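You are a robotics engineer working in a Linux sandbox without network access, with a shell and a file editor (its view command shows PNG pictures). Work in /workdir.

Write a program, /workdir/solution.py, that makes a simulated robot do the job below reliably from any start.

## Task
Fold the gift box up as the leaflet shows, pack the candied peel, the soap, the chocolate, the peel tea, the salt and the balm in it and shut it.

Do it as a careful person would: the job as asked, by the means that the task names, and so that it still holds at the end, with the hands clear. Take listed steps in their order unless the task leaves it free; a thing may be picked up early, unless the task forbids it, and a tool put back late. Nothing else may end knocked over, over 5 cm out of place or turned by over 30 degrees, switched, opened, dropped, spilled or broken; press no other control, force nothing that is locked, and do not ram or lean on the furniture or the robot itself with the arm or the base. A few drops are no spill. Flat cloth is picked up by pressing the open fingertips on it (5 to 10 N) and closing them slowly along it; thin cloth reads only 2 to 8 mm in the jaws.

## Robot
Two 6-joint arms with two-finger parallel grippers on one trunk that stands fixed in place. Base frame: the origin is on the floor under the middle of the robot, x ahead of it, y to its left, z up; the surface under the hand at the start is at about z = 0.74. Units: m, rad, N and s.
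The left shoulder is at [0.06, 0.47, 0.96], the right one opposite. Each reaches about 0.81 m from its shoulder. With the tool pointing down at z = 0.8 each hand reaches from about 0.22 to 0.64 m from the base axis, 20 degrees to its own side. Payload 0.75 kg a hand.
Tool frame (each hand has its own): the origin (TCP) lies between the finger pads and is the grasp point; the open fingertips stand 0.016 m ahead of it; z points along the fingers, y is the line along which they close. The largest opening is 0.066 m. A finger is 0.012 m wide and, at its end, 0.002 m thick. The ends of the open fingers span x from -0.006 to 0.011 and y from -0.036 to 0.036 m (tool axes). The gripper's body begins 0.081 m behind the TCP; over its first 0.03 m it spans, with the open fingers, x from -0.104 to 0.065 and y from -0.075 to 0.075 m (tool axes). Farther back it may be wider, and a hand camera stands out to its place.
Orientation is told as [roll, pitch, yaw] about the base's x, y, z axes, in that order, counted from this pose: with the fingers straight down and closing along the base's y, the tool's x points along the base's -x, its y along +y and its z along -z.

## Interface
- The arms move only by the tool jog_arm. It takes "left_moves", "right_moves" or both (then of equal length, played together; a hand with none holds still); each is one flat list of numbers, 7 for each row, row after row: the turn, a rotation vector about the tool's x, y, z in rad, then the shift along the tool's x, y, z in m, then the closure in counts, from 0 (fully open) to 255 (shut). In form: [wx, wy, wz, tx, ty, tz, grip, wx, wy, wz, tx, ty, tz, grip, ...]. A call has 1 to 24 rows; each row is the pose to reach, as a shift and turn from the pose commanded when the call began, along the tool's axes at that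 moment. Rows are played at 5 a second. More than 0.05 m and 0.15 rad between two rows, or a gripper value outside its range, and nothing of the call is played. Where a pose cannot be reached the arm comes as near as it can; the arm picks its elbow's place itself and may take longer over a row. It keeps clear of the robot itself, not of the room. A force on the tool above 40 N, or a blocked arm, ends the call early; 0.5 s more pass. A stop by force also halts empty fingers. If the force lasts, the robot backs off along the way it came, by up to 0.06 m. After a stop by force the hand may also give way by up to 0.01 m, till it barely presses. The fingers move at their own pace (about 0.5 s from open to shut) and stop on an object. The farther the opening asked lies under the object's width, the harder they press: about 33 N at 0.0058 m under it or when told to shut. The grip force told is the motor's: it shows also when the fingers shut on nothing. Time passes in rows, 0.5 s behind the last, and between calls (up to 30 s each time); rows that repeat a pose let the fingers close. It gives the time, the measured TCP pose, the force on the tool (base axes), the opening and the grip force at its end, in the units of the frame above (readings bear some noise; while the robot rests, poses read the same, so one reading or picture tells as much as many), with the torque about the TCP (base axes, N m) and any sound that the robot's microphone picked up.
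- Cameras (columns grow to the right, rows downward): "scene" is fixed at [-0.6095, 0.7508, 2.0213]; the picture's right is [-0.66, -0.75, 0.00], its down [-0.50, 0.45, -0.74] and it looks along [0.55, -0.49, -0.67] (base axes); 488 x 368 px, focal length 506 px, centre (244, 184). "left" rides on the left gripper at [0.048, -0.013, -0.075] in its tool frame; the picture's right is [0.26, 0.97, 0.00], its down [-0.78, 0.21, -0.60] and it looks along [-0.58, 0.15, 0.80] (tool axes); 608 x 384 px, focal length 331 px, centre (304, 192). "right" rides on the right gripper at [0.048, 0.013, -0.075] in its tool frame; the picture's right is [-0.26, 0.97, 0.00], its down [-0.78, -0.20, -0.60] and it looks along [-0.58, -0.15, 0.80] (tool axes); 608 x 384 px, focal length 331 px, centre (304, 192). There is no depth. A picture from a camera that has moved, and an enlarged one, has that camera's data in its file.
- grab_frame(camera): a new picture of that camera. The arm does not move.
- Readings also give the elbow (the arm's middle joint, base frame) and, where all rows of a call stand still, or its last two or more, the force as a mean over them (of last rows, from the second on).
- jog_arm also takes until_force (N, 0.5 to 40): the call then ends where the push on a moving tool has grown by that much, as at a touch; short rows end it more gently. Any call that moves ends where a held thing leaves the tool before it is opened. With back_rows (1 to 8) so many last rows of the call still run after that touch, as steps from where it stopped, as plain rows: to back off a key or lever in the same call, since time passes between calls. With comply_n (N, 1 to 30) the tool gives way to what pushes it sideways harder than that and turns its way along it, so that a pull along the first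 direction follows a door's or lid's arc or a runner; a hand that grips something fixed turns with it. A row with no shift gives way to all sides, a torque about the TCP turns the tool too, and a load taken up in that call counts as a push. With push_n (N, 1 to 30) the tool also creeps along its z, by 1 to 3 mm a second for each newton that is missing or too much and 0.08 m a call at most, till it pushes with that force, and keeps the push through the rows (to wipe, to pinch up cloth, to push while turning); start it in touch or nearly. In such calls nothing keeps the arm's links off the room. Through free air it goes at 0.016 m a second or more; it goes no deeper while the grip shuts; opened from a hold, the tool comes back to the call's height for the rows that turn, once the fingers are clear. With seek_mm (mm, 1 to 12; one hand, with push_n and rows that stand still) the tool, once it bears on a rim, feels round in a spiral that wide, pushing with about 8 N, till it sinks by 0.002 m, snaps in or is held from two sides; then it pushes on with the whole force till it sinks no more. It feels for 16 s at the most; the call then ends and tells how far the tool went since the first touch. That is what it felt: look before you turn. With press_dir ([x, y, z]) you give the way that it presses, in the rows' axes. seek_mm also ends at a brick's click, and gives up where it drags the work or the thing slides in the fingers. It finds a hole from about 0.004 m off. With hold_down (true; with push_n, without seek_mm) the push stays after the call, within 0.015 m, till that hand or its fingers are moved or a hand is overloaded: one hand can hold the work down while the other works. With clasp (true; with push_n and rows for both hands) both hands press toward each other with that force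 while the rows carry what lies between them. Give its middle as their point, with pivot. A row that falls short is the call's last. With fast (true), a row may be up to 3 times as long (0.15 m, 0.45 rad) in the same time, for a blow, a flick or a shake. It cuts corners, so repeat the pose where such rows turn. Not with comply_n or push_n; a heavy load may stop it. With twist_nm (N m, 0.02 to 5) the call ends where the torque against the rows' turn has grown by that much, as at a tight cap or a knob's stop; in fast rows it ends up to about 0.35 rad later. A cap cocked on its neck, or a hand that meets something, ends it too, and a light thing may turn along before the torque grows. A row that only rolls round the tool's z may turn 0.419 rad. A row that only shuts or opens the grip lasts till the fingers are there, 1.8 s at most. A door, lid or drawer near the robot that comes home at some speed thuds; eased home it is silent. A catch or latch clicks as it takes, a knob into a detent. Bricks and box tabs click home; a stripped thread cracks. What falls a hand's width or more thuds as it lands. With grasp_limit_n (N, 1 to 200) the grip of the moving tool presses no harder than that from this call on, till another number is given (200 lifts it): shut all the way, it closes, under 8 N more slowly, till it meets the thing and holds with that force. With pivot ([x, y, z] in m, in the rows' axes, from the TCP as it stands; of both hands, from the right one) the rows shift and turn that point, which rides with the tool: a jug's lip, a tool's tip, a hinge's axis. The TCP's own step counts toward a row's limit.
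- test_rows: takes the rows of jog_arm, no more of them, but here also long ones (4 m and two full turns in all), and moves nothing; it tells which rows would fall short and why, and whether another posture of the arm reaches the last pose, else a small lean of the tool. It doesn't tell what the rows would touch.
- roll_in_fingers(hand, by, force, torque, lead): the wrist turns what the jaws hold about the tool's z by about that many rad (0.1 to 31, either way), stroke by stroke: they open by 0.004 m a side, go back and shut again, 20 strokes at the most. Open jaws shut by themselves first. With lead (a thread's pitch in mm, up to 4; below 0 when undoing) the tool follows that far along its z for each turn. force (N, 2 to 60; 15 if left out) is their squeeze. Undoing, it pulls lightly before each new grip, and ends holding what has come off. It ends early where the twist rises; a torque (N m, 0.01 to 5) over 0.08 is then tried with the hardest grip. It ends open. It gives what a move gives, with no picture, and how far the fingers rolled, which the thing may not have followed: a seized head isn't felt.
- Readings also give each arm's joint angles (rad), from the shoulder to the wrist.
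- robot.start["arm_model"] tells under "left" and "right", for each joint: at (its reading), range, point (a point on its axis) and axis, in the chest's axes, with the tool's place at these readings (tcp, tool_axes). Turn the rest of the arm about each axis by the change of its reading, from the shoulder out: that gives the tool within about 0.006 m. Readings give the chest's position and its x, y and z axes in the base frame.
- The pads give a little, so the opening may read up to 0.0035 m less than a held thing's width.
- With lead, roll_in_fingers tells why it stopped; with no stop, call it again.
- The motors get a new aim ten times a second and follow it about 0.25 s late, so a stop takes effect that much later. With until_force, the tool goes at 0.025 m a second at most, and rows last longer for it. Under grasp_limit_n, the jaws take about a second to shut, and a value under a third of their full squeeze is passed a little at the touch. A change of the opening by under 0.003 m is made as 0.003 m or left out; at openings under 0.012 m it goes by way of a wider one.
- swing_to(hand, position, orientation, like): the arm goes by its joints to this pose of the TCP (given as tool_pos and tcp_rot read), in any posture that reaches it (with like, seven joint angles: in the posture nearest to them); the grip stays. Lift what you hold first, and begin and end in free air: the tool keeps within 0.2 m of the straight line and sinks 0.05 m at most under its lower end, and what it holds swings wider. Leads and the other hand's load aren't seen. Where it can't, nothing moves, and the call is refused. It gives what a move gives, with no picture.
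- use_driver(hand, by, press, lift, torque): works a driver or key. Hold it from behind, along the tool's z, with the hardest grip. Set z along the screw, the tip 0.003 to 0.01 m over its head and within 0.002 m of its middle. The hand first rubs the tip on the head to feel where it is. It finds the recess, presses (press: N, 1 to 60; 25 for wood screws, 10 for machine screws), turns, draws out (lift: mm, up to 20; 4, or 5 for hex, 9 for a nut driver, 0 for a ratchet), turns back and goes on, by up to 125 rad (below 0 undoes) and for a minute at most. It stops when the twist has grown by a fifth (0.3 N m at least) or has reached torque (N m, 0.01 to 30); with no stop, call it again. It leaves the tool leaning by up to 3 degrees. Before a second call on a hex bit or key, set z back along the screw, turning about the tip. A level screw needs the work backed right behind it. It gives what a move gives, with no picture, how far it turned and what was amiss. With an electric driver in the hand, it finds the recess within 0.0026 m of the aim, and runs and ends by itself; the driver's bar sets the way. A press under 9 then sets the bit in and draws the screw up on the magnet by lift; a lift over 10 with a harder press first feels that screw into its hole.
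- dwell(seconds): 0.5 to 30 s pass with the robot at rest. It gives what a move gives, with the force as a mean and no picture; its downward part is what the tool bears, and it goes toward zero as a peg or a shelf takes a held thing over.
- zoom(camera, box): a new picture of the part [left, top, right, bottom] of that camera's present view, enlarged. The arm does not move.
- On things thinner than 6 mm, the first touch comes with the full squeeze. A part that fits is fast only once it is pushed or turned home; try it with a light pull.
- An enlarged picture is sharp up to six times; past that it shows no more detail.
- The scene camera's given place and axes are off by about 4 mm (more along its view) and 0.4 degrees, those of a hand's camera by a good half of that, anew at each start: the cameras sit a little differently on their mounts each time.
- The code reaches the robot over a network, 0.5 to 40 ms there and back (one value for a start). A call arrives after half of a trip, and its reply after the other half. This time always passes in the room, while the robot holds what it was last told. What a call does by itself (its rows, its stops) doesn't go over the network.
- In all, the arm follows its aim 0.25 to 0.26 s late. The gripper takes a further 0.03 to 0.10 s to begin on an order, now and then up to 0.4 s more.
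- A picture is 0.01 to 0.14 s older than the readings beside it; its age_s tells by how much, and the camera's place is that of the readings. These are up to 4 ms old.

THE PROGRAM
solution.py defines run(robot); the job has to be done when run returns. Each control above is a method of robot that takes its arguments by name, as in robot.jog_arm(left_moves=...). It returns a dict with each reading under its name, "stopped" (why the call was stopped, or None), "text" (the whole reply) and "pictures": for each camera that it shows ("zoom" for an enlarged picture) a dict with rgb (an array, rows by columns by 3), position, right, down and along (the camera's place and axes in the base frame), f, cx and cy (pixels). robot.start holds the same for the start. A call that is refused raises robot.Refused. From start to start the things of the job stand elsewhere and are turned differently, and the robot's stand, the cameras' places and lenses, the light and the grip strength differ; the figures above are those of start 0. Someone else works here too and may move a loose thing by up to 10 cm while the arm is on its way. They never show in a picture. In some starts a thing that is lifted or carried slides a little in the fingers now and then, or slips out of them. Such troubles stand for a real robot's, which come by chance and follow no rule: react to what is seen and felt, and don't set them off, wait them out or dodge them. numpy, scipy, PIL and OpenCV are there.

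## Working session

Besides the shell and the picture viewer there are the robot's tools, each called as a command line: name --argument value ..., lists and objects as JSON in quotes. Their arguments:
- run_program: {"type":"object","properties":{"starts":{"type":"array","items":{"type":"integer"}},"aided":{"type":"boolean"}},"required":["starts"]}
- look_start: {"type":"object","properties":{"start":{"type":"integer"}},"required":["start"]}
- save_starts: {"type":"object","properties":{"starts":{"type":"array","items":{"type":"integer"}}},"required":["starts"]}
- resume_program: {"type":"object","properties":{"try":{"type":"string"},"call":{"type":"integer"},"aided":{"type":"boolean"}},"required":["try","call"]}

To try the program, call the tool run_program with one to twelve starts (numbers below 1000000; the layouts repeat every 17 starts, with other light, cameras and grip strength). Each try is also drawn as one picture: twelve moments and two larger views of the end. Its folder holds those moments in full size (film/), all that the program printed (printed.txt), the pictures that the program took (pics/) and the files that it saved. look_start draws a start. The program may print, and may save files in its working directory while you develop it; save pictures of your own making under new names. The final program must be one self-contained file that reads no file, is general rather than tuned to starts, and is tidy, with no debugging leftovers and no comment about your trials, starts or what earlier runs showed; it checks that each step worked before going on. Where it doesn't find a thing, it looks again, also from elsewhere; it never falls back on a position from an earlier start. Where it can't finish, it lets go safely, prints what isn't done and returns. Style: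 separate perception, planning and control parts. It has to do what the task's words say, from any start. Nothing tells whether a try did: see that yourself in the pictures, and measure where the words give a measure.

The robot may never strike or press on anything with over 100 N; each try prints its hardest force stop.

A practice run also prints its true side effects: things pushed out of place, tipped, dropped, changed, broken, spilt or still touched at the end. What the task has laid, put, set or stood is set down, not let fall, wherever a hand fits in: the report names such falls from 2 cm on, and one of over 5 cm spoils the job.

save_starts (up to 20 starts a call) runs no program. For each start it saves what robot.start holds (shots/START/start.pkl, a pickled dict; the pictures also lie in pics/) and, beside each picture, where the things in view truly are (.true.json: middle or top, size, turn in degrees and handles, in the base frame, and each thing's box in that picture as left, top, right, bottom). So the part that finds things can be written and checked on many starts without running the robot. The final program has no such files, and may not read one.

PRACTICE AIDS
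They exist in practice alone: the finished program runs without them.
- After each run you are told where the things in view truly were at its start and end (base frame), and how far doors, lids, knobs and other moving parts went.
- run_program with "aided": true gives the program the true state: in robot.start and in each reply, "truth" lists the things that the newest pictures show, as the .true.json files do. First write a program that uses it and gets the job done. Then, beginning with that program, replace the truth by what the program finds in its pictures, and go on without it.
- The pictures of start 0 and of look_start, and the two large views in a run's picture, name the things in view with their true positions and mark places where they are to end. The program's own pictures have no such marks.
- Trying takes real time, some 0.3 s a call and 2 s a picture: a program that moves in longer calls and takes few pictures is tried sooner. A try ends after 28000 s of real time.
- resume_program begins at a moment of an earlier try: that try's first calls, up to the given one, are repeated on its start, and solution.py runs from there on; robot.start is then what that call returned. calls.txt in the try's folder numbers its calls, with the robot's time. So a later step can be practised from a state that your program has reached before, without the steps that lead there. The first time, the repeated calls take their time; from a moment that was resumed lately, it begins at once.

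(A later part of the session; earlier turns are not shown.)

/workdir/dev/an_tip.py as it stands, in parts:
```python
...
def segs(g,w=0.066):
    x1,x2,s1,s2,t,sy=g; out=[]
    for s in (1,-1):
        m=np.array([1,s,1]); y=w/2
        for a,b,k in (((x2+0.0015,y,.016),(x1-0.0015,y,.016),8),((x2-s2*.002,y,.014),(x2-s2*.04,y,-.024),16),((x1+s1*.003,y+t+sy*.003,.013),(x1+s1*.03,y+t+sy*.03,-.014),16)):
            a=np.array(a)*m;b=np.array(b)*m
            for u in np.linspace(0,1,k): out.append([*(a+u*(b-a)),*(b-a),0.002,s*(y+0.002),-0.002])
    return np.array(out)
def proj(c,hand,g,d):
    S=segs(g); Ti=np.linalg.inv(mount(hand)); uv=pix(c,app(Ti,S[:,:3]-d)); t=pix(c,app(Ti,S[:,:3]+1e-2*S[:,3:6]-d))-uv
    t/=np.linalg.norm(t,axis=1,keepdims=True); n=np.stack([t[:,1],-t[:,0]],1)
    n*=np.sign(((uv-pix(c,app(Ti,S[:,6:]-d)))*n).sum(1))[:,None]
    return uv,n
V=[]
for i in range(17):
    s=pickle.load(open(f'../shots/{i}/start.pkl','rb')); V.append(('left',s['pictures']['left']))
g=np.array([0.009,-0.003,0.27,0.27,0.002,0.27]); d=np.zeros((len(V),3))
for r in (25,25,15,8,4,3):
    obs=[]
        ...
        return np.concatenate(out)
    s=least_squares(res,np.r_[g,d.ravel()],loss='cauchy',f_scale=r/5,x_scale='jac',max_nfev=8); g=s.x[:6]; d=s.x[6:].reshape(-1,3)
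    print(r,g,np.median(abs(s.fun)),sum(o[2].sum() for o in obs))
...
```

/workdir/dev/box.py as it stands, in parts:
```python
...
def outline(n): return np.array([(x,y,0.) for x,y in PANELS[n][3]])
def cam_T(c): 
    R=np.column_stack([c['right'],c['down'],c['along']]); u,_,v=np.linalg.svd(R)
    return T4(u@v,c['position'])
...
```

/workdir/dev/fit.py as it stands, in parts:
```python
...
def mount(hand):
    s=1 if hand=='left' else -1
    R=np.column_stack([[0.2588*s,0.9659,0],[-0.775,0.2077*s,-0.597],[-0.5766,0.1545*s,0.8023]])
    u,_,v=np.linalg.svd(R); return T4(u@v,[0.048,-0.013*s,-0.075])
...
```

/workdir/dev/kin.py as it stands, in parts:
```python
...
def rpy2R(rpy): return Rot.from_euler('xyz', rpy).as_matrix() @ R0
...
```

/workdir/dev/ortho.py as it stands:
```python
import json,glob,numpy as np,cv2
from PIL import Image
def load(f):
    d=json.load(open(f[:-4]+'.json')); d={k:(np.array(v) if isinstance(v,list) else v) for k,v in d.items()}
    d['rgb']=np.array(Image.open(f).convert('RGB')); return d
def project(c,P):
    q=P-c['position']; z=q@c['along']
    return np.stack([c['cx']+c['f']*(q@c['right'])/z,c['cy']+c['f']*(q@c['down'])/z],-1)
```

```bash
cd /workdir/dev; python3 - <<'EOF'
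import re
s=open('an_tip.py').read()
s=s.replace("Ti=np.linalg.inv(mount(hand))","Ti=c['Ti']")
s=s.replace("V.append(('left',s['pictures']['left']))","c=s['pictures']['left']; c['Ti']=np.linalg.inv(cam_T(c))@T4(rpy2R(s['left_tcp_rot']),s['left_tool_pos']); V.append(('left',c)); c2=s['pictures']['right']; print(np.linalg.inv(c['Ti'])[:3,2:].T.ravel(), (np.linalg.inv(T4(rpy2R(s['right_tcp_rot']),s['right_tool_pos']))@cam_T(c2))[:3,3]) if i<5 else 0")
s=s.replace("max_nfev=8","max_nfev=40").replace("(25,25,15,8,4,3)","(25,25,15,8,4,3,3)")
s=s[:s.index("M=[]")]
s+="""
from PIL import Image
W=Image.new('RGB',(1600,1000))
for k in range(4):
    h,c=V[k+1]; im=cv2.resize((255*(c['rgb']/255)**0.5).astype(np.uint8),None,fx=2,fy=2,interpolation=cv2.INTER_CUBIC)
    for p in proj(c,h,g,d[k+1])[0]: cv2.circle(im,tuple(np.round((p+.5)*2-.5).astype(int)),1,(255,0,0),-1)
    W.paste(Image.fromarray(im[100:600,200:1000]),((k%2)*800,(k//2)*500))
W.save('../m.png')
"""
open('an_tip.py','w').write(s)
EOF
python3 an_tip.py
```

```text
[-0.5768  0.1525  0.8026  0.0481 -0.0123 -0.0748] [ 0.0476  0.0108 -0.075 ]
[-0.5765  0.1522  0.8028  0.0478 -0.0125 -0.075 ] [ 0.0478  0.0105 -0.0752]
[-0.5767  0.1538  0.8024  0.0479 -0.0123 -0.0749] [ 0.0479  0.011  -0.0748]
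[-0.5763  0.1546  0.8025  0.048  -0.0123 -0.0749] [ 0.0478  0.0105 -0.0752]
[-0.5775  0.1518  0.8021  0.048  -0.0123 -0.0748] [ 0.0477  0.0105 -0.0751]
25 [ 0.0098 -0.      0.1968  0.199   0.0004  0.4952] 0.3958504576056293 1073
25 [ 0.0095 -0.0003  0.2056  0.2026  0.0017  0.4292] 0.3913338150017198 1085
15 [ 0.0094 -0.0003  0.2134  0.2036  0.0019  0.3951] 0.3091516340118 1063
8 [ 0.0094 -0.0003  0.2088  0.2114  0.002   0.4076] 0.24335454659500227 1044
4 [ 0.0092 -0.0004  0.2101  0.2152  0.0023  0.4036] 0.17680493863904517 1020
3 [ 0.0091 -0.0005  0.2092  0.2159  0.0023  0.4066] 0.14973383715496696 999
3 [ 0.0091 -0.0005  0.2091  0.2159  0.0023  0.4072] 0.1507069031618855 998
[[2.0, -1.2, -1.3], [1.1, 0.5, 1.4], [-0.7, -2.1, 0.1], [-4.4, -1.0, 3.1], [0.2, -0.7, -0.6], [-5.1, -3.2, 2.8], [3.3, -1.3, -1.8], [0.6, -2.4, -0.3], [0.8, 0.8, -2.3], [-2.9, 1.3, 4.9], [-0.5, -0.3, 1.5], [-1.8, -0.4, 8.6], [1.0, -1.8, 0.4], [0.7, 0.1, -3.2], [-0.9, 1.2, 0.6], [1.2, 3.5, 0.8], [2.7, -3.0, -0.9]] [0.0022 0.0017 0.0028]
```

View /workdir/m.png

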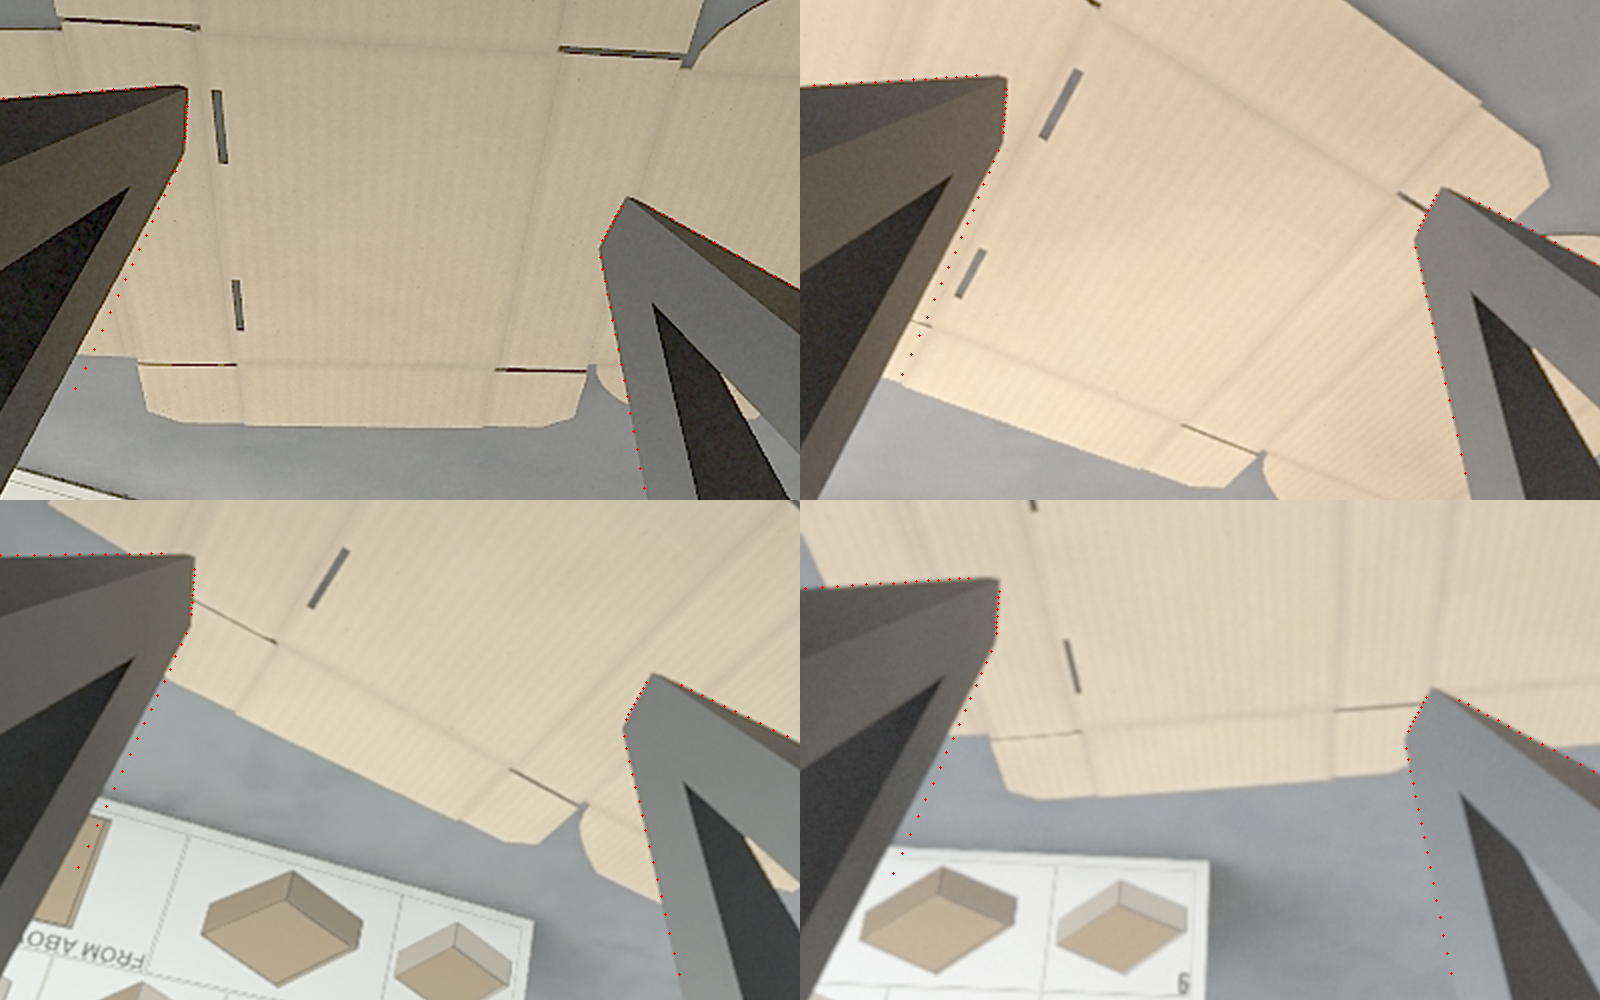

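```bash
cd /workdir/dev; python3 - <<'EOF'
s=open('an_tip.py').read()
s=s.replace("x1,x2,s1,s2,t,sy=g","x1,x2,s1,s2,t,sy,si=g").replace("((x2-s2*.002,y,.014),(x2-s2*.04,y,-.024),16)","((x2-s2*.002,y+si*.002,.014),(x2-s2*.04,y+si*.04,-.024),16)")
s=s.replace("0.002,0.27]); d=","0.002,0.27,0.06]); d=").replace("x[6:]","x[7:]").replace("x[:6]","x[:7]").replace("if i<5","if i<0")
open('an_tip.py','w').write(s)
EOF
python3 an_tip.py | tail -3
```

```text
3 [ 0.0089 -0.0007  0.211   0.3539  0.003   0.3991  0.0962] 0.11077463196831742 985
3 [ 0.0089 -0.0007  0.2102  0.3538  0.0029  0.4026  0.0962] 0.1072759302692983 985
[[2.0, -1.2, -1.3], [1.1, 0.4, 1.3], [-0.7, -2.2, 0.1], [-4.5, -1.1, 3.1], [0.2, -0.8, -0.6], [-5.3, -3.3, 3.0], [3.3, -1.3, -1.8], [0.5, -2.5, -0.4], [0.8, 0.7, -2.4], [-2.8, 1.0, 4.3], [-0.5, -0.4, 1.4], [-1.9, -0.4, 8.5], [1.0, -1.8, 0.4], [0.7, 0.0, -3.3], [-1.0, 1.1, 0.5], [1.2, 3.5, 0.7], [3.1, -3.5, -2.0]] [0.0023 0.0017 0.0028]
```

```bash
mkdir -p /workdir/src; cd /workdir
cat > src/a_geometry.py <<'EOF'
"""Folds the gift box, packs the six gifts in it and shuts it."""

import cv2
import numpy as np
from scipy.optimize import least_squares
from scipy.spatial.transform import Rotation

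# ======================================================================
# Geometry
# ======================================================================

UP = np.array([0.0, 0.0, 1.0])
DOWN_POSE = np.diag([-1.0, 1.0, -1.0])
HANDS = ("left", "right")
TABLE = 0.74
rad = np.radians


class Failed(Exception):
    """A step that could not be done."""


def vec(*values):
    return np.array(values, float)


def unit(v):
    v = np.asarray(v, float)
    return v / np.linalg.norm(v)


def wrap(angle):
    return (angle + np.pi) % (2 * np.pi) - np.pi


def turn(rotvec):
    return cv2.Rodrigues(np.asarray(rotvec, float))[0]


def turn_of(R):
    return Rotation.from_matrix(R).as_rotvec()


def pose(R=np.eye(3), p=(0, 0, 0)):
    T = np.eye(4)
    T[:3, :3] = R
    T[:3, 3] = p
    return T


def inverse(T):
    return pose(T[:3, :3].T, -T[:3, :3].T @ T[:3, 3])


def apply(T, points):
    return np.asarray(points, float) @ T[:3, :3].T + T[:3, 3]


def twist(x):
    """Pose from a rotation vector and a shift."""
    return pose(turn(x[:3]), x[3:6])


def twist_of(T):
    return np.r_[turn_of(T[:3, :3]), T[:3, 3]]


def blend(A, B, t):
    R = A[:3, :3] @ turn(t * turn_of(A[:3, :3].T @ B[:3, :3]))
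    return pose(R, (1 - t) * A[:3, 3] + t * B[:3, 3])


def on_table(x, y, yaw, height=0.0):
    return pose(turn([0, 0, yaw]), [x, y, TABLE + height])


# ======================================================================
# The robot's shape
# ======================================================================

SHOULDER = {"left": vec(0.06, 0.47, 0.96), "right": vec(0.06, -0.47, 0.96)}
MIRROR = {"left": -1.0, "right": 1.0}
UPPER_ARM, FOREARM, WRIST, CRANK = 0.3059, 0.2999, 0.1997, 0.196
Q_LOW = vec(-3.05, -1.81, 0.04, -3.05, -1.83, -3.05)
Q_HIGH = vec(3.05, 1.22, 3.10, 3.05, 2.19, 3.05)
OPEN = 0.066
TIP = vec(0.004, 0.0, 0.016)
FINGER = np.array([
    (0.0089, 0.0, 0.016), (-0.0007, 0.0, 0.016), (0.0089, 0.0027, 0.016), (-0.0007, 0.0027, 0.016),
    (0.0195, 0.005, -0.035), (0.0195, 0.023, -0.035), (0.031, 0.006, -0.050), (0.031, 0.029, -0.050),
    (-0.027, 0.007, -0.058), (-0.027, 0.030, -0.058), (0.033, 0.007, -0.060), (0.033, 0.030, -0.060),
    (0.022, 0.009, -0.081), (0.022, 0.028, -0.081), (-0.022, 0.009, -0.081), (-0.022, 0.028, -0.081)])


def finger_hulls(width):
    """Corner points of the two fingers in the tool frame."""
    return [(FINGER + [0, width / 2, 0]) * [1, side, 1] for side in (1, -1)]


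def chain(hand, q):
    """Elbow, wrist and tool pose at the joint angles q."""
    s = MIRROR[hand]
    waist = turn([0, 0, s * q[0]])
    elbow = SHOULDER[hand] + waist @ vec(np.sin(q[1] + CRANK), 0, np.cos(q[1] + CRANK)) * UPPER_ARM
    forearm = waist @ turn([0, q[1] + q[2], 0])
    wrist = elbow + forearm[:, 2] * FOREARM
    R = forearm @ turn([0, 0, s * q[3]]) @ turn([0, q[4], 0]) @ turn([0, 0, s * q[5]])
    return elbow, wrist, pose(R, wrist + WRIST * R[:, 2])


def forward(hand, q):
    return chain(hand, q)[2]


def joints_for(hand, T):
    """Joint angles that give the tool pose T, or None where the arm is too short."""
    w = T[:3, 3] - WRIST * T[:3, 2] - SHOULDER[hand]
    azimuth, out = np.arctan2(w[1], w[0]), np.hypot(w[0], w[1])
    cos_bend = (w @ w - UPPER_ARM ** 2 - FOREARM ** 2) / (2 * UPPER_ARM * FOREARM)
    if abs(cos_bend) >= 1:
        return None
    bend = np.arccos(cos_bend)
    upper = np.arctan2(out, w[2]) - np.arctan2(FOREARM * np.sin(bend), UPPER_ARM + FOREARM * cos_bend)
    M = (turn([0, 0, azimuth]) @ turn([0, upper + bend, 0])).T @ T[:3, :3]
    s = MIRROR[hand]
    return vec(s * azimuth, upper - CRANK, bend + CRANK, s * np.arctan2(M[1, 2], M[0, 2]),
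               np.arccos(np.clip(M[2, 2], -1, 1)), s * np.arctan2(M[2, 1], -M[2, 0]))


class ArmErrors:
    """How an arm truly stands, against its readings: joint zeros, foot and camera mount."""

    SPREAD = np.r_[0.03, 0.012, 0.012, 0.06, 0.035, 0.06, [0.006] * 2, [0.005] * 3, [0.004] * 3, [0.003] * 3]

    def __init__(self, hand, values=None):
        self.hand = hand
        self.values = np.zeros(len(self.SPREAD)) if values is None else values
        v = self.values
        self.zeros = v[:6]
        tilt = turn([v[6], v[7], 0])
        self.foot = pose(tilt, SHOULDER[hand] - tilt @ SHOULDER[hand] + v[8:11])
        self.mount_turn = turn(v[11:14])
        self.mount_shift = v[14:17]

    def tool(self, q, read):
        return self.foot @ forward(self.hand, q + self.zeros) @ inverse(forward(self.hand, q)) @ read

    def mount(self, told):
        return pose(self.mount_turn @ told[:3, :3], told[:3, 3] + self.mount_shift)

    def joints(self, T):
        q = joints_for(self.hand, inverse(self.foot) @ T)
        return None if q is None else q - self.zeros


# ======================================================================
# The box's shape: X across, Y from the front wall to the lid, origin in the floor's middle
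# ======================================================================

CARD = 0.0026
HALF_X, HALF_Y, WALL = 0.0965, 0.0815, 0.055


def _mirrored(outline):
    return [(-x, y) for x, y in outline[::-1]]


def _flipped(outline):
    return [(x, -y) for x, y in outline[::-1]]


def _both(half):
    return half + _mirrored(half)


_SIDE = [(0.0965, -0.0786), (0.1512, -0.0786), (0.1512, 0.0786), (0.0965, 0.0786)]
_EAR = [(0.0994, 0.0786), (0.1494, 0.0786), (0.1494, 0.118), (0.1394, 0.1378), (0.0994, 0.1378)]
_WING = [(0.0918, 0.1428), (0.101, 0.1444), (0.1102, 0.1504), (0.1206, 0.1612), (0.1302, 0.1756),
         (0.1388, 0.1944), (0.1388, 0.264), (0.0918, 0.2822)]
_INNER = [(0.0358, -0.1956), (0.0375, -0.1988), (0.068, -0.1988), (0.0698, -0.1956), (0.0907, -0.1956),
          (0.0936, -0.1432)]

# name: (parent, a point of the crease, its axis, outline)
PANELS = {
    "floor": (None, (0, 0), (1, 0), _both([(0.0965, -0.0815), (0.0965, 0.0815)])),
    "right side": ("floor", (0.0965, 0), (0, -1), _SIDE),
    "left side": ("floor", (-0.0965, 0), (0, 1), _mirrored(_SIDE)),
    "right back ear": ("right side", (0.1244, 0.0786), (1, 0), _EAR),
    "left back ear": ("left side", (-0.1244, 0.0786), (1, 0), _mirrored(_EAR)),
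    "right front ear": ("right side", (0.1244, -0.0786), (-1, 0), _flipped(_EAR)),
    "left front ear": ("left side", (-0.1244, -0.0786), (-1, 0), _flipped(_mirrored(_EAR))),
    "front wall": ("floor", (0, -0.0815), (-1, 0), _both([(0.0978, -0.1376), (0.0978, -0.0815)])),
    "wall top": ("front wall", (0, -0.1376), (-1, 0), _both([(0.094, -0.1432), (0.094, -0.1376)])),
    "inner wall": ("wall top", (0, -0.1432), (-1, 0), _both(_INNER)),
    "back wall": ("floor", (0, 0.0815), (1, 0), _both([(0.0963, 0.0815), (0.0963, 0.1368)])),
    "lid": ("back wall", (0, 0.1368), (1, 0), _both([(0.0922, 0.1368), (0.0922, 0.289)])),
    "right lid wing": ("lid", (0.0918, 0.2128), (0, -1), _WING),
    "left lid wing": ("lid", (-0.0918, 0.2128), (0, 1), _mirrored(_WING)),
    "lid flap": ("lid", (0, 0.289), (1, 0), _both([(0.087, 0.289), (0.0752, 0.3352)])),
}
NAMES = list(PANELS)
OUTLINES = {name: np.array([(x, y, 0.0) for x, y in PANELS[name][3]]) for name in NAMES}


class Box:
    """Where the box lies and how far each crease is folded."""

    def __init__(self, place, angles=None):
        self.place = np.array(place, float)
        self.angles = dict.fromkeys(NAMES[1:], 0.0)
        self.angles.update(angles or {})

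    @property
    def frame(self):
        return on_table(*self.place, CARD / 2)

    def folded(self, angles):
        return Box(self.place, {**self.angles, **angles})

    def frames(self):
        """For each panel, the pose that takes its points on the flat blank to the room."""
        frames = {"floor": self.frame}
        for name in NAMES[1:]:
            parent, point, axis, _ = PANELS[name]
            R, h = turn(vec(*axis, 0) * self.angles[name]), vec(*point, 0)
            frames[name] = frames[parent] @ pose(R, h - R @ h)
        return frames

    def point(self, x, y, z=0.0):
        return apply(self.frame, [x, y, z])

    def way(self, x, y, z=0.0):
        return self.frame[:3, :3] @ vec(x, y, z)
EOF
cat > src/c_control.py <<'EOF'

# ======================================================================
# Control
# ======================================================================

ROW_SHIFT, ROW_TURN, ROWS_A_CALL = 0.045, 0.14, 24
SAG = vec(0, 0.0175, 0.0085, 0, 0, 0)
DRAG = vec(0.004, 0.0115, 0.0105, 0.005, 0.004, 0.006)
REVERSAL = 0.003


def read_pose(reply, hand):
    R = Rotation.from_euler("xyz", reply[hand + "_tcp_rot"]).as_matrix() @ DOWN_POSE
    return pose(R, reply[hand + "_tool_pos"])


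def counts(width):
    return float(np.clip(255 * (1 - width / OPEN), 0, 255))


class Arm:
    """One arm: its readings, its errors and what it was last told."""

    def __init__(self, hand, reply):
        self.hand = hand
        self.errors = ArmErrors(hand)
        self.take(reply)
        self.ordered = self.read.copy()
        self.aim = self.q.copy()
        self.heading = np.zeros(6)
        self.trim = np.zeros(6)
        self.grip = OPEN

    def take(self, reply):
        self.read = read_pose(reply, self.hand)
        self.q = np.delete(reply[self.hand + "_joint angles"], 2)
        self.width = reply[self.hand + "_grip_width"]
        self.force = np.array(reply[self.hand + "_ft_force"])

    @property
    def tool(self):
        """Where the tool truly is."""
        return self.errors.tool(self.q, self.read)

    @property
    def goal(self):
        """Where the tool was last meant to be."""
        return self.errors.tool(self.aim, forward(self.hand, self.aim))

    def joints(self, T):
        q = self.errors.joints(T)
        if q is None or np.any(q < Q_LOW + DRAG + SAG) or np.any(q > Q_HIGH - DRAG):
            raise Failed(f"the {self.hand} hand cannot reach {np.round(T[:3, 3], 3)}")
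        return q

    def order_for(self, q):
        """The pose to order so that, in spite of sag and friction, the joints come to q."""
        self.heading = np.clip(self.heading + (q - self.aim) / REVERSAL, -1, 1)
        self.aim = q
        return forward(self.hand, q - SAG + DRAG * self.heading + self.trim)


class Body:
    """Moves the two arms along true poses."""

    def __init__(self, robot):
        self.robot = robot
        self.arms = {hand: Arm(hand, robot.start) for hand in HANDS}
        self.reply = robot.start

    def take(self, reply):
        self.reply = reply
        for arm in self.arms.values():
            arm.take(reply)

    def swing(self, hand, T):
        arm = self.arms[hand]
        q = arm.joints(T)
        arm.heading[:] = 0
        arm.trim[:] = 0
        order = arm.order_for(q)
        angles = Rotation.from_matrix(order[:3, :3] @ DOWN_POSE).as_euler("xyz")
        self.take(self.robot.swing_to(hand=hand, position=order[:3, 3].tolist(), orientation=angles.tolist(),
                                      like=np.insert(q, 2, 0).tolist()))
        arm.ordered = order

    def move(self, speed=0.15, **paths):
        """paths: for each hand a list of poses or (pose, opening); two lists are played together."""
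        tracks = {hand: [(self.arms[hand].goal, self.arms[hand].grip)] for hand in paths}
        for hand, path in paths.items():
            for step in path:
                tracks[hand].append(step if isinstance(step, tuple) else (step, tracks[hand][-1][1]))
        legs = max(map(len, tracks.values()))
        for track in tracks.values():
            track += [track[-1]] * (legs - len(track))
        plan = {hand: [] for hand in tracks}
        for k in range(1, legs):
            steps = [twist_of(inverse(track[k - 1][0]) @ track[k][0]) for track in tracks.values()]
            shift = min(speed / 5, 0.03)
            n = int(np.ceil(max(max(np.linalg.norm(s[3:]) / shift, np.linalg.norm(s[:3]) / min(0.10, shift * 12))
                                for s in steps) + 1e-6))
            for hand, track in tracks.items():
                (A, a), (B, b) = track[k - 1], track[k]
                plan[hand] += [(self.arms[hand].joints(blend(A, B, t)), a + (b - a) * t)
                               for t in np.arange(1, n + 1) / n]
        return self.play(plan)

    def play(self, plan):
        orders = {hand: [(self.arms[hand].order_for(q), width) for q, width in rows] for hand, rows in plan.items()}
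        orders = self._within_limits(orders)
        total = len(next(iter(orders.values())))
        for first in range(0, total, ROWS_A_CALL):
            call = {}
            for hand, rows in orders.items():
                arm, rows = self.arms[hand], rows[first:first + ROWS_A_CALL]
                back = inverse(arm.ordered)
                call[hand + "_moves"] = [float(v) for T, width in rows for v in (*twist_of(back @ T), counts(width))]
                arm.ordered, arm.grip = rows[-1]
            self.take(self.robot.jog_arm(**call))
            if self.reply["stopped"]:
                return False
        return True

    def _within_limits(self, orders):
        """Adds rows where the step between two is longer than the robot takes."""
        last = {hand: self.arms[hand].ordered for hand in orders}
        out = {hand: [] for hand in orders}
        for row in zip(*orders.values()):
            steps = [twist_of(inverse(last[hand]) @ T) for hand, (T, _) in zip(orders, row)]
            n = int(max(max(np.linalg.norm(s[:3]) / ROW_TURN, np.linalg.norm(s[3:]) / ROW_SHIFT) for s in steps)) + 1
            for hand, (T, width) in zip(orders, row):
                out[hand] += [(blend(last[hand], T, (k + 1) / n), width) for k in range(n)]
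                last[hand] = T
        return out
EOF
cat > dev/load.py <<'EOF'
"""dev: load all src files in one namespace"""
import glob
for _f in sorted(glob.glob('/workdir/src/*.py')):
    exec(compile(open(_f).read(),_f,'exec'),globals())
np.set_printoptions(precision=1,suppress=True,linewidth=200)
EOF
cat > solution.py <<'EOF'
import sys,pickle; sys.path.insert(0,'/workdir/dev')
from load import *
def run(robot):
    B=Body(robot); log=[]
    rng=np.random.default_rng(0)
    B.swing('right',pose(DOWN_POSE,[0.3,-0.5,1.05]))
    for p0,lean in (([0.38,0.08,0.82],0.3),([0.33,0.3,0.82],0.0)):
        R=turn(np.array([-0.8,-0.6,0])*lean)@DOWN_POSE
        B.swing('left',pose(R,p0)); a=B.arms['left']
        for d in ([0,0,-10],[0,0,-3],[0,0,-1],[0,0,1],[0,0,3],[0,0,10],[10,0,0],[2,0,0],[-2,0,0],[-10,0,0],[0,10,0],[0,2,0],[0,-2,0],[0,-10,0],[0,0,-30],[0,0,0],[0,0,0],[0,0,30],[0,0,0],[30,30,0],[-30,-30,-10]):
            T=a.goal; T[:3,3]+=np.array(d)/1000
            B.move(left=[T],speed=0.05)
            print(d,(a.tool[:3,3]-T[:3,3])*1000,(joints_for('left',a.read)-a.aim)*1000,a.heading)
EOF
```

```text
(no output)
```

run_program --starts '[0]'

```text
start 0: the program ran to its end; ended at 44 s after 45 calls; force stops 0; side effects: none; picture: runs/007_start0/film.png
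truly, at the start (base frame, m): gift box middle [0.389, 0.055, 0.741], turned 5.0 degrees; candied peel middle [0.307, -0.25, 0.749], turned -78.0 degrees; gift box inside top [0.389, 0.056, 0.743], turned 5.0 degrees; soap middle [0.458, -0.26, 0.749], turned -114.0 degrees; chocolate middle [0.572, -0.211, 0.748], turned -71.0 degrees; peel tea middle [0.346, -0.36, 0.749], turned -88.0 degrees; salt middle [0.421, -0.405, 0.749], turned -118.0 degrees; balm middle [0.502, -0.364, 0.748], turned -120.0 degrees; gift box left side middle [0.265, 0.044, 0.741], turned to -0.0 degrees (shut 90.0, open 0.0); gift box front wall middle [0.398, -0.054, 0.741], turned to -0.0 degrees (shut 90.0, open 0.0); gift box left front ear middle [0.274, -0.063, 0.741], turned to -0.0 degrees (shut 90.0, open 0.0); gift box wall top middle [0.401, -0.085, 0.741], turned to -0.0 degrees (shut 90.0, open 0.0); gift box back wall middle [0.38, 0.163, 0.741], turned to -0.0 degrees (shut 90.0, open 0.0); gift box inner wall middle [0.403, -0.115, 0.741], turned to -0.0 degrees (shut 90.0, open 0.0); gift box left back ear middle [0.256, 0.151, 0.741], turned to 0.0 degrees (shut 90.0, open 0.0); gift box right side middle [0.512, 0.065, 0.741], turned to 0.0 degrees (shut 90.0, open 0.0)
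truly, at the end (base frame, m): gift box middle [0.389, 0.055, 0.741], turned 5.0 degrees; candied peel middle [0.307, -0.25, 0.749], turned -78.0 degrees; gift box inside top [0.389, 0.056, 0.743], turned 5.0 degrees; soap middle [0.458, -0.26, 0.749], turned -114.0 degrees; chocolate middle [0.572, -0.211, 0.748], turned -71.0 degrees; peel tea middle [0.346, -0.36, 0.749], turned -88.0 degrees; salt middle [0.421, -0.405, 0.749], turned -118.0 degrees; balm middle [0.502, -0.364, 0.748], turned -120.0 degrees; gift box lid middle [0.371, 0.267, 0.741], turned to 0.0 degrees (shut 90.0, open 0.0); gift box lid flap middle [0.362, 0.366, 0.741], turned to 0.0 degrees (shut 90.0, open 0.0); gift box left lid wing middle [0.258, 0.261, 0.741], turned to 0.0 degrees (shut 90.0, open 0.0); gift box back wall middle [0.38, 0.163, 0.741], turned to -0.0 degrees (shut 90.0, open 0.0); gift box right lid wing middle [0.483, 0.28, 0.741], turned to 0.0 degrees (shut 90.0, open 0.0); gift box left back ear middle [0.256, 0.151, 0.741], turned to 0.0 degrees (shut 90.0, open 0.0); gift box right back ear middle [0.503, 0.172, 0.741], turned to 0.0 degrees (shut 90.0, open 0.0); gift box left side middle [0.265, 0.044, 0.741], turned to -0.0 degrees (shut 90.0, open 0.0)
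truly, parts that move: gift box left side turns from 90 (shut) to 0 (open) degrees: -0 at the start, -0 to -0 on the way, -0 at the end; gift box front wall turns from 90 (shut) to 0 (open) degrees: -0 at the start, -0 to -0 on the way, -0 at the end; gift box left front ear turns from 90 (shut) to 0 (open) degrees: -0 at the start, -0 to -0 on the way, -0 at the end; gift box wall top turns from 90 (shut) to 0 (open) degrees: -0 at the start, -0 to -0 on the way, -0 at the end; gift box back wall turns from 90 (shut) to 0 (open) degrees: -0 at the start, -0 to -0 on the way, -0 at the end; gift box inner wall turns from 90 (shut) to 0 (open) degrees: -0 at the start, -0 to -0 on the way, -0 at the end; gift box left back ear turns from 90 (shut) to 0 (open) degrees: 0 at the start, 0 to 0 on the way, 0 at the end; gift box right side turns from 90 (shut) to 0 (open) degrees: 0 at the start, 0 to 0 on the way, 0 at the end
   0.6] [ 1.  1. -1. -1.  1.  1.]
[0, 0, -30] [-1.   1.6 -1.5] [ 1.3  1.6  1.1 -8.7  5.9  8.3] [ 1.   1.   1.  -0.1 -1.  -0.1]
[0, 0, 0] [-1.4  1.9 -2.9] [ 1.6  3.7  3.1 -8.9  2.7  6.8] [ 1.   1.   1.  -0.1 -1.  -0.1]
[0, 0, 0] [-1.4  1.9 -2.9] [ 1.6  3.7  3.1 -8.9  2.7  6.8] [ 1.   1.   1.  -0.1 -1.  -0.1]
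[0, 0, 30] [-0.9  0.4 -1.6] [ 1.7  3.9 -2.4 -3.7  6.4  2.7] [ 1. -1. -1. -1.  1.  1.]
[0, 0, 0] [-0.9  0.4 -1.5] [ 1.7  3.7 -2.5 -3.7  6.7  2.7] [ 1. -1. -1. -1.  1.  1.]
[30, 30, 0] [-2.3  1.5 -2.5] [ 1.9  1.   6.5 -3.2  0.5  6.5] [-1.  -1.   1.   1.   0.8 -1. ]
[-30, -30, -10] [ 0.4  1.  -0.8] [-2.6  1.5 -0.2  3.1  2.  -3.1] [ 1.   1.  -0.7 -1.  -1.   1. ]
[0, 0, -10] [-0.2  0.4  0.9] [-0.1 -4.2  2.2 -1.6  0.2 -5.8] [-1.  1.  1. -1. -1. -1.]
[0, 0, -3] [-0.1  0.6  0.5] [-0.1 -3.9  3.9 -3.3 -3.4 -3.5] [-1.  1.  1. -1. -1. -1.]
[0, 0, -1] [-0.1  0.4  0.7] [ 0.4 -4.2  3.4 -3.3 -2.6 -3. ] [-1.  1.  1. -1. -1. -1.]
[0, 0, 1] [-2.5  1.9 -0.3] [ 0.2 -1.5  4.2 -2.7  7.8 -4.7] [-1.   0.1  0.8 -1.   0.1 -1. ]
[0, 0, 3] [-2.1  2.1  0.8] [-1.  -5.8  5.4 -2.5  7.3 -9.1] [-1.  -1.   0.2 -1.   1.  -1. ]
[0, 0, 10] [ 2.8 -0.8  4.4] [ -0.7 -10.8  -4.6  -4.3   3.1  -6.6] [-1. -1. -1. -1.  1. -1.]
[10, 0, 0] [ 2.1 -0.1  2.5] [-1.2 -4.5 -5.  -4.5  4.3 -6.9] [-1.  1. -1. -1.  1. -1.]
[2, 0, 0] [ 1.5 -0.1  1.8] [ 0.2 -2.6 -4.6 -5.5  4.8 -4.8] [-1.  1. -1. -1.  1. -1.]
[-2, 0, 0] [-0.3  2.  -0.5] [-2.8  0.3  2.1 -4.8  2.  -8.2] [ 0.1 -0.4  1.  -1.   0.2  0.1]
[-10, 0, 0] [1.6 0.8 1.8] [-1.8 -6.2  1.  -7.2 -2.3  3.5] [ 1. -1.  1. -1. -1.  1.]
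[0, 10, 0] [ 1.6 -0.3  1.9] [ 1.5 -5.6 -0.7 -7.7 -2.3  7.2] [-1. -1.  1. -1. -1. -1.]
[0, 2, 0] [1.5 0.1 2.3] [ 0.5 -7.4  0.1 -7.6 -1.3  4.2] [-1. -1.  1. -1. -1. -1.]
[0, -2, 0] [1.4 1.4 2.7] [ -2.9 -10.3   2.7  -7.6  -1.    0.8] [ 0.8 -0.2 -0.3 -1.  -0.5  0.8]
[0, -10, 0] [2.1 0.3 1.8] [-2.2 -1.6 -6.4 -4.9  6.5 -2.7] [ 1.  1. -1. -1.  1.  1.]
[0, 0, -30] [0.3 0.7 1.3] [ 0.4 -5.4  2.4 -7.3 -0.2  2.3] [ 1.  1.  1. -1. -1.  1.]
[0, 0, 0] [0.4 0.5 1. ] [ 0.7 -4.1  1.8 -7.3 -0.8  2.6] [ 1.  1.  1. -1. -1.  1.]
[0, 0, 0] [0.4 0.5 1. ] [ 0.7 -4.1  1.8 -7.3 -0.8  2.6] [ 1.  1.  1. -1. -1.  1.]
[0, 0, 30] [ 2.8 -1.   3.3] [ 1.3 -5.8 -7.1 -7.9  4.4  5.1] [ 1. -1. -1. -1.  1.  1.]
[0, 0, 0] [ 2.7 -1.   3.4] [ 0.8 -5.5 -8.1 -6.3  6.8  3.4] [ 1. -1. -1. -1.  1.  1.]
[30, 30, 0] [ 1.9 -0.4  1.8] [ 1.8 -3.1 -3.7 -7.6  0.4  3.3] [-1.  1. -1. -1.  1. -1.]
[-30, -30, -10] [ 0.   1.  -0.1] [ 0.1 -0.8  1.8 -6.9 -0.6  1.4] [ 1.   0.4  1.  -1.  -1.   1. ]
```

```bash
cd /workdir; cat $(ls -d runs/* | tail -1)/printed.txt
```

```text
[0, 0, -10] [-2.3  1.3 -2.7] [ 1.3  1.3  7.4  2.7 -2.7 -0.6] [-1.  1.  1.  1. -1. -1.]
[0, 0, -3] [-1.9  1.1 -1.8] [ 0.9  0.6  5.   2.8  0.4 -1.1] [-1.  1.  1.  1. -1. -1.]
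[0, 0, -1] [-1.9  1.  -2.4] [ 1.   2.1  4.8  2.8 -0.8 -1. ] [-1.  1.  1.  1. -1. -1.]
[0, 0, 1] [-2.9  2.1 -4.2] [ 0.9  5.3  4.1  3.7  5.8 -2.3] [-1.   0.3  0.9  1.  -0.2 -1. ]
[0, 0, 3] [-2.5  2.9 -4.2] [-1.4  4.6  5.3  6.5  6.  -7.6] [-1.  -1.   0.4  0.9  1.  -0.9]
[0, 0, 10] [ 0.6 -0.2 -1. ] [-2.2  5.2 -6.4  6.1  5.9 -6.4] [-1.  -1.  -1.   0.6  1.  -0.5]
[10, 0, 0] [-1.4 -1.  -0.1] [ 1.   0.1  0.1  9.9  0.7 -6.4] [-1.  1. -1.  1.  1. -1.]
[2, 0, 0] [-0.8 -1.2 -0.3] [ 0.3  2.  -2.5 10.1  1.5 -7.2] [-1.  1. -1.  1.  1. -1.]
[-2, 0, 0] [-0.3  1.6 -2.9] [-3.   5.2  0.3  5.8  3.1  0.6] [ 0.1 -0.2  1.   0.5 -0.   0.4]
[-10, 0, 0] [ 0.   1.4 -2.8] [-1.4  5.2  0.5 -1.7  0.9 -3.1] [ 1. -1.  1. -1. -1.  1.]
[0, 10, 0] [-1.   0.7 -2.7] [ 1.4  4.7  1.2 -3.4  0.4  5.9] [-1. -1.  1.  1. -1. -1.]
[0, 2, 0] [-1.5  0.6 -2.6] [ 1.8  4.3  1.1 -1.1  2.   4.9] [-1. -1.  1.  1. -1. -1.]
[0, -2, 0] [0.7 0.5 0.4] [-2.5 -0.2 -1.6  3.3  2.9 -2.4] [-0.   0.3 -1.   0.4  0.1  0.4]
[0, -10, 0] [ 0.2  0.1 -0.4] [ 0.4  2.4 -3.6 -3.6  5.   0.6] [ 1.  1. -1. -1.  1.  1.]
[0, 0, -30] [-1.   1.6 -1.5] [ 1.3  1.6  1.1 -8.7  5.9  8.3] [ 1.   1.   1.  -0.1 -1.  -0.1]
[0, 0, 0] [-1.4  1.9 -2.9] [ 1.6  3.7  3.1 -8.9  2.7  6.8] [ 1.   1.   1.  -0.1 -1.  -0.1]
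[0, 0, 0] [-1.4  1.9 -2.9] [ 1.6  3.7  3.1 -8.9  2.7  6.8] [ 1.   1.   1.  -0.1 -1.  -0.1]
[0, 0, 30] [-0.9  0.4 -1.6] [ 1.7  3.9 -2.4 -3.7  6.4  2.7] [ 1. -1. -1. -1.  1.  1.]
[0, 0, 0] [-0.9  0.4 -1.5] [ 1.7  3.7 -2.5 -3.7  6.7  2.7] [ 1. -1. -1. -1.  1.  1.]
[30, 30, 0] [-2.3  1.5 -2.5] [ 1.9  1.   6.5 -3.2  0.5  6.5] [-1.  -1.   1.   1.   0.8 -1. ]
[-30, -30, -10] [ 0.4  1.  -0.8] [-2.6  1.5 -0.2  3.1  2.  -3.1] [ 1.   1.  -0.7 -1.  -1.   1. ]
[0, 0, -10] [-0.2  0.4  0.9] [-0.1 -4.2  2.2 -1.6  0.2 -5.8] [-1.  1.  1. -1. -1. -1.]
[0, 0, -3] [-0.1  0.6  0.5] [-0.1 -3.9  3.9 -3.3 -3.4 -3.5] [-1.  1.  1. -1. -1. -1.]
[0, 0, -1] [-0.1  0.4  0.7] [ 0.4 -4.2  3.4 -3.3 -2.6 -3. ] [-1.  1.  1. -1. -1. -1.]
[0, 0, 1] [-2.5  1.9 -0.3] [ 0.2 -1.5  4.2 -2.7  7.8 -4.7] [-1.   0.1  0.8 -1.   0.1 -1. ]
[0, 0, 3] [-2.1  2.1  0.8] [-1.  -5.8  5.4 -2.5  7.3 -9.1] [-1.  -1.   0.2 -1.   1.  -1. ]
[0, 0, 10] [ 2.8 -0.8  4.4] [ -0.7 -10.8  -4.6  -4.3   3.1  -6.6] [-1. -1. -1. -1.  1. -1.]
[10, 0, 0] [ 2.1 -0.1  2.5] [-1.2 -4.5 -5.  -4.5  4.3 -6.9] [-1.  1. -1. -1.  1. -1.]
[2, 0, 0] [ 1.5 -0.1  1.8] [ 0.2 -2.6 -4.6 -5.5  4.8 -4.8] [-1.  1. -1. -1.  1. -1.]
[-2, 0, 0] [-0.3  2.  -0.5] [-2.8  0.3  2.1 -4.8  2.  -8.2] [ 0.1 -0.4  1.  -1.   0.2  0.1]
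[-10, 0, 0] [1.6 0.8 1.8] [-1.8 -6.2  1.  -7.2 -2.3  3.5] [ 1. -1.  1. -1. -1.  1.]
[0, 10, 0] [ 1.6 -0.3  1.9] [ 1.5 -5.6 -0.7 -7.7 -2.3  7.2] [-1. -1.  1. -1. -1. -1.]
[0, 2, 0] [1.5 0.1 2.3] [ 0.5 -7.4  0.1 -7.6 -1.3  4.2] [-1. -1.  1. -1. -1. -1.]
[0, -2, 0] [1.4 1.4 2.7] [ -2.9 -10.3   2.7  -7.6  -1.    0.8] [ 0.8 -0.2 -0.3 -1.  -0.5  0.8]
[0, -10, 0] [2.1 0.3 1.8] [-2.2 -1.6 -6.4 -4.9  6.5 -2.7] [ 1.  1. -1. -1.  1.  1.]
[0, 0, -30] [0.3 0.7 1.3] [ 0.4 -5.4  2.4 -7.3 -0.2  2.3] [ 1.  1.  1. -1. -1.  1.]
[0, 0, 0] [0.4 0.5 1. ] [ 0.7 -4.1  1.8 -7.3 -0.8  2.6] [ 1.  1.  1. -1. -1.  1.]
[0, 0, 0] [0.4 0.5 1. ] [ 0.7 -4.1  1.8 -7.3 -0.8  2.6] [ 1.  1.  1. -1. -1.  1.]
[0, 0, 30] [ 2.8 -1.   3.3] [ 1.3 -5.8 -7.1 -7.9  4.4  5.1] [ 1. -1. -1. -1.  1.  1.]
[0, 0, 0] [ 2.7 -1.   3.4] [ 0.8 -5.5 -8.1 -6.3  6.8  3.4] [ 1. -1. -1. -1.  1.  1.]
[30, 30, 0] [ 1.9 -0.4  1.8] [ 1.8 -3.1 -3.7 -7.6  0.4  3.3] [-1.  1. -1. -1.  1. -1.]
[-30, -30, -10] [ 0.   1.  -0.1] [ 0.1 -0.8  1.8 -6.9 -0.6  1.4] [ 1.   0.4  1.  -1.  -1.   1. ]
```

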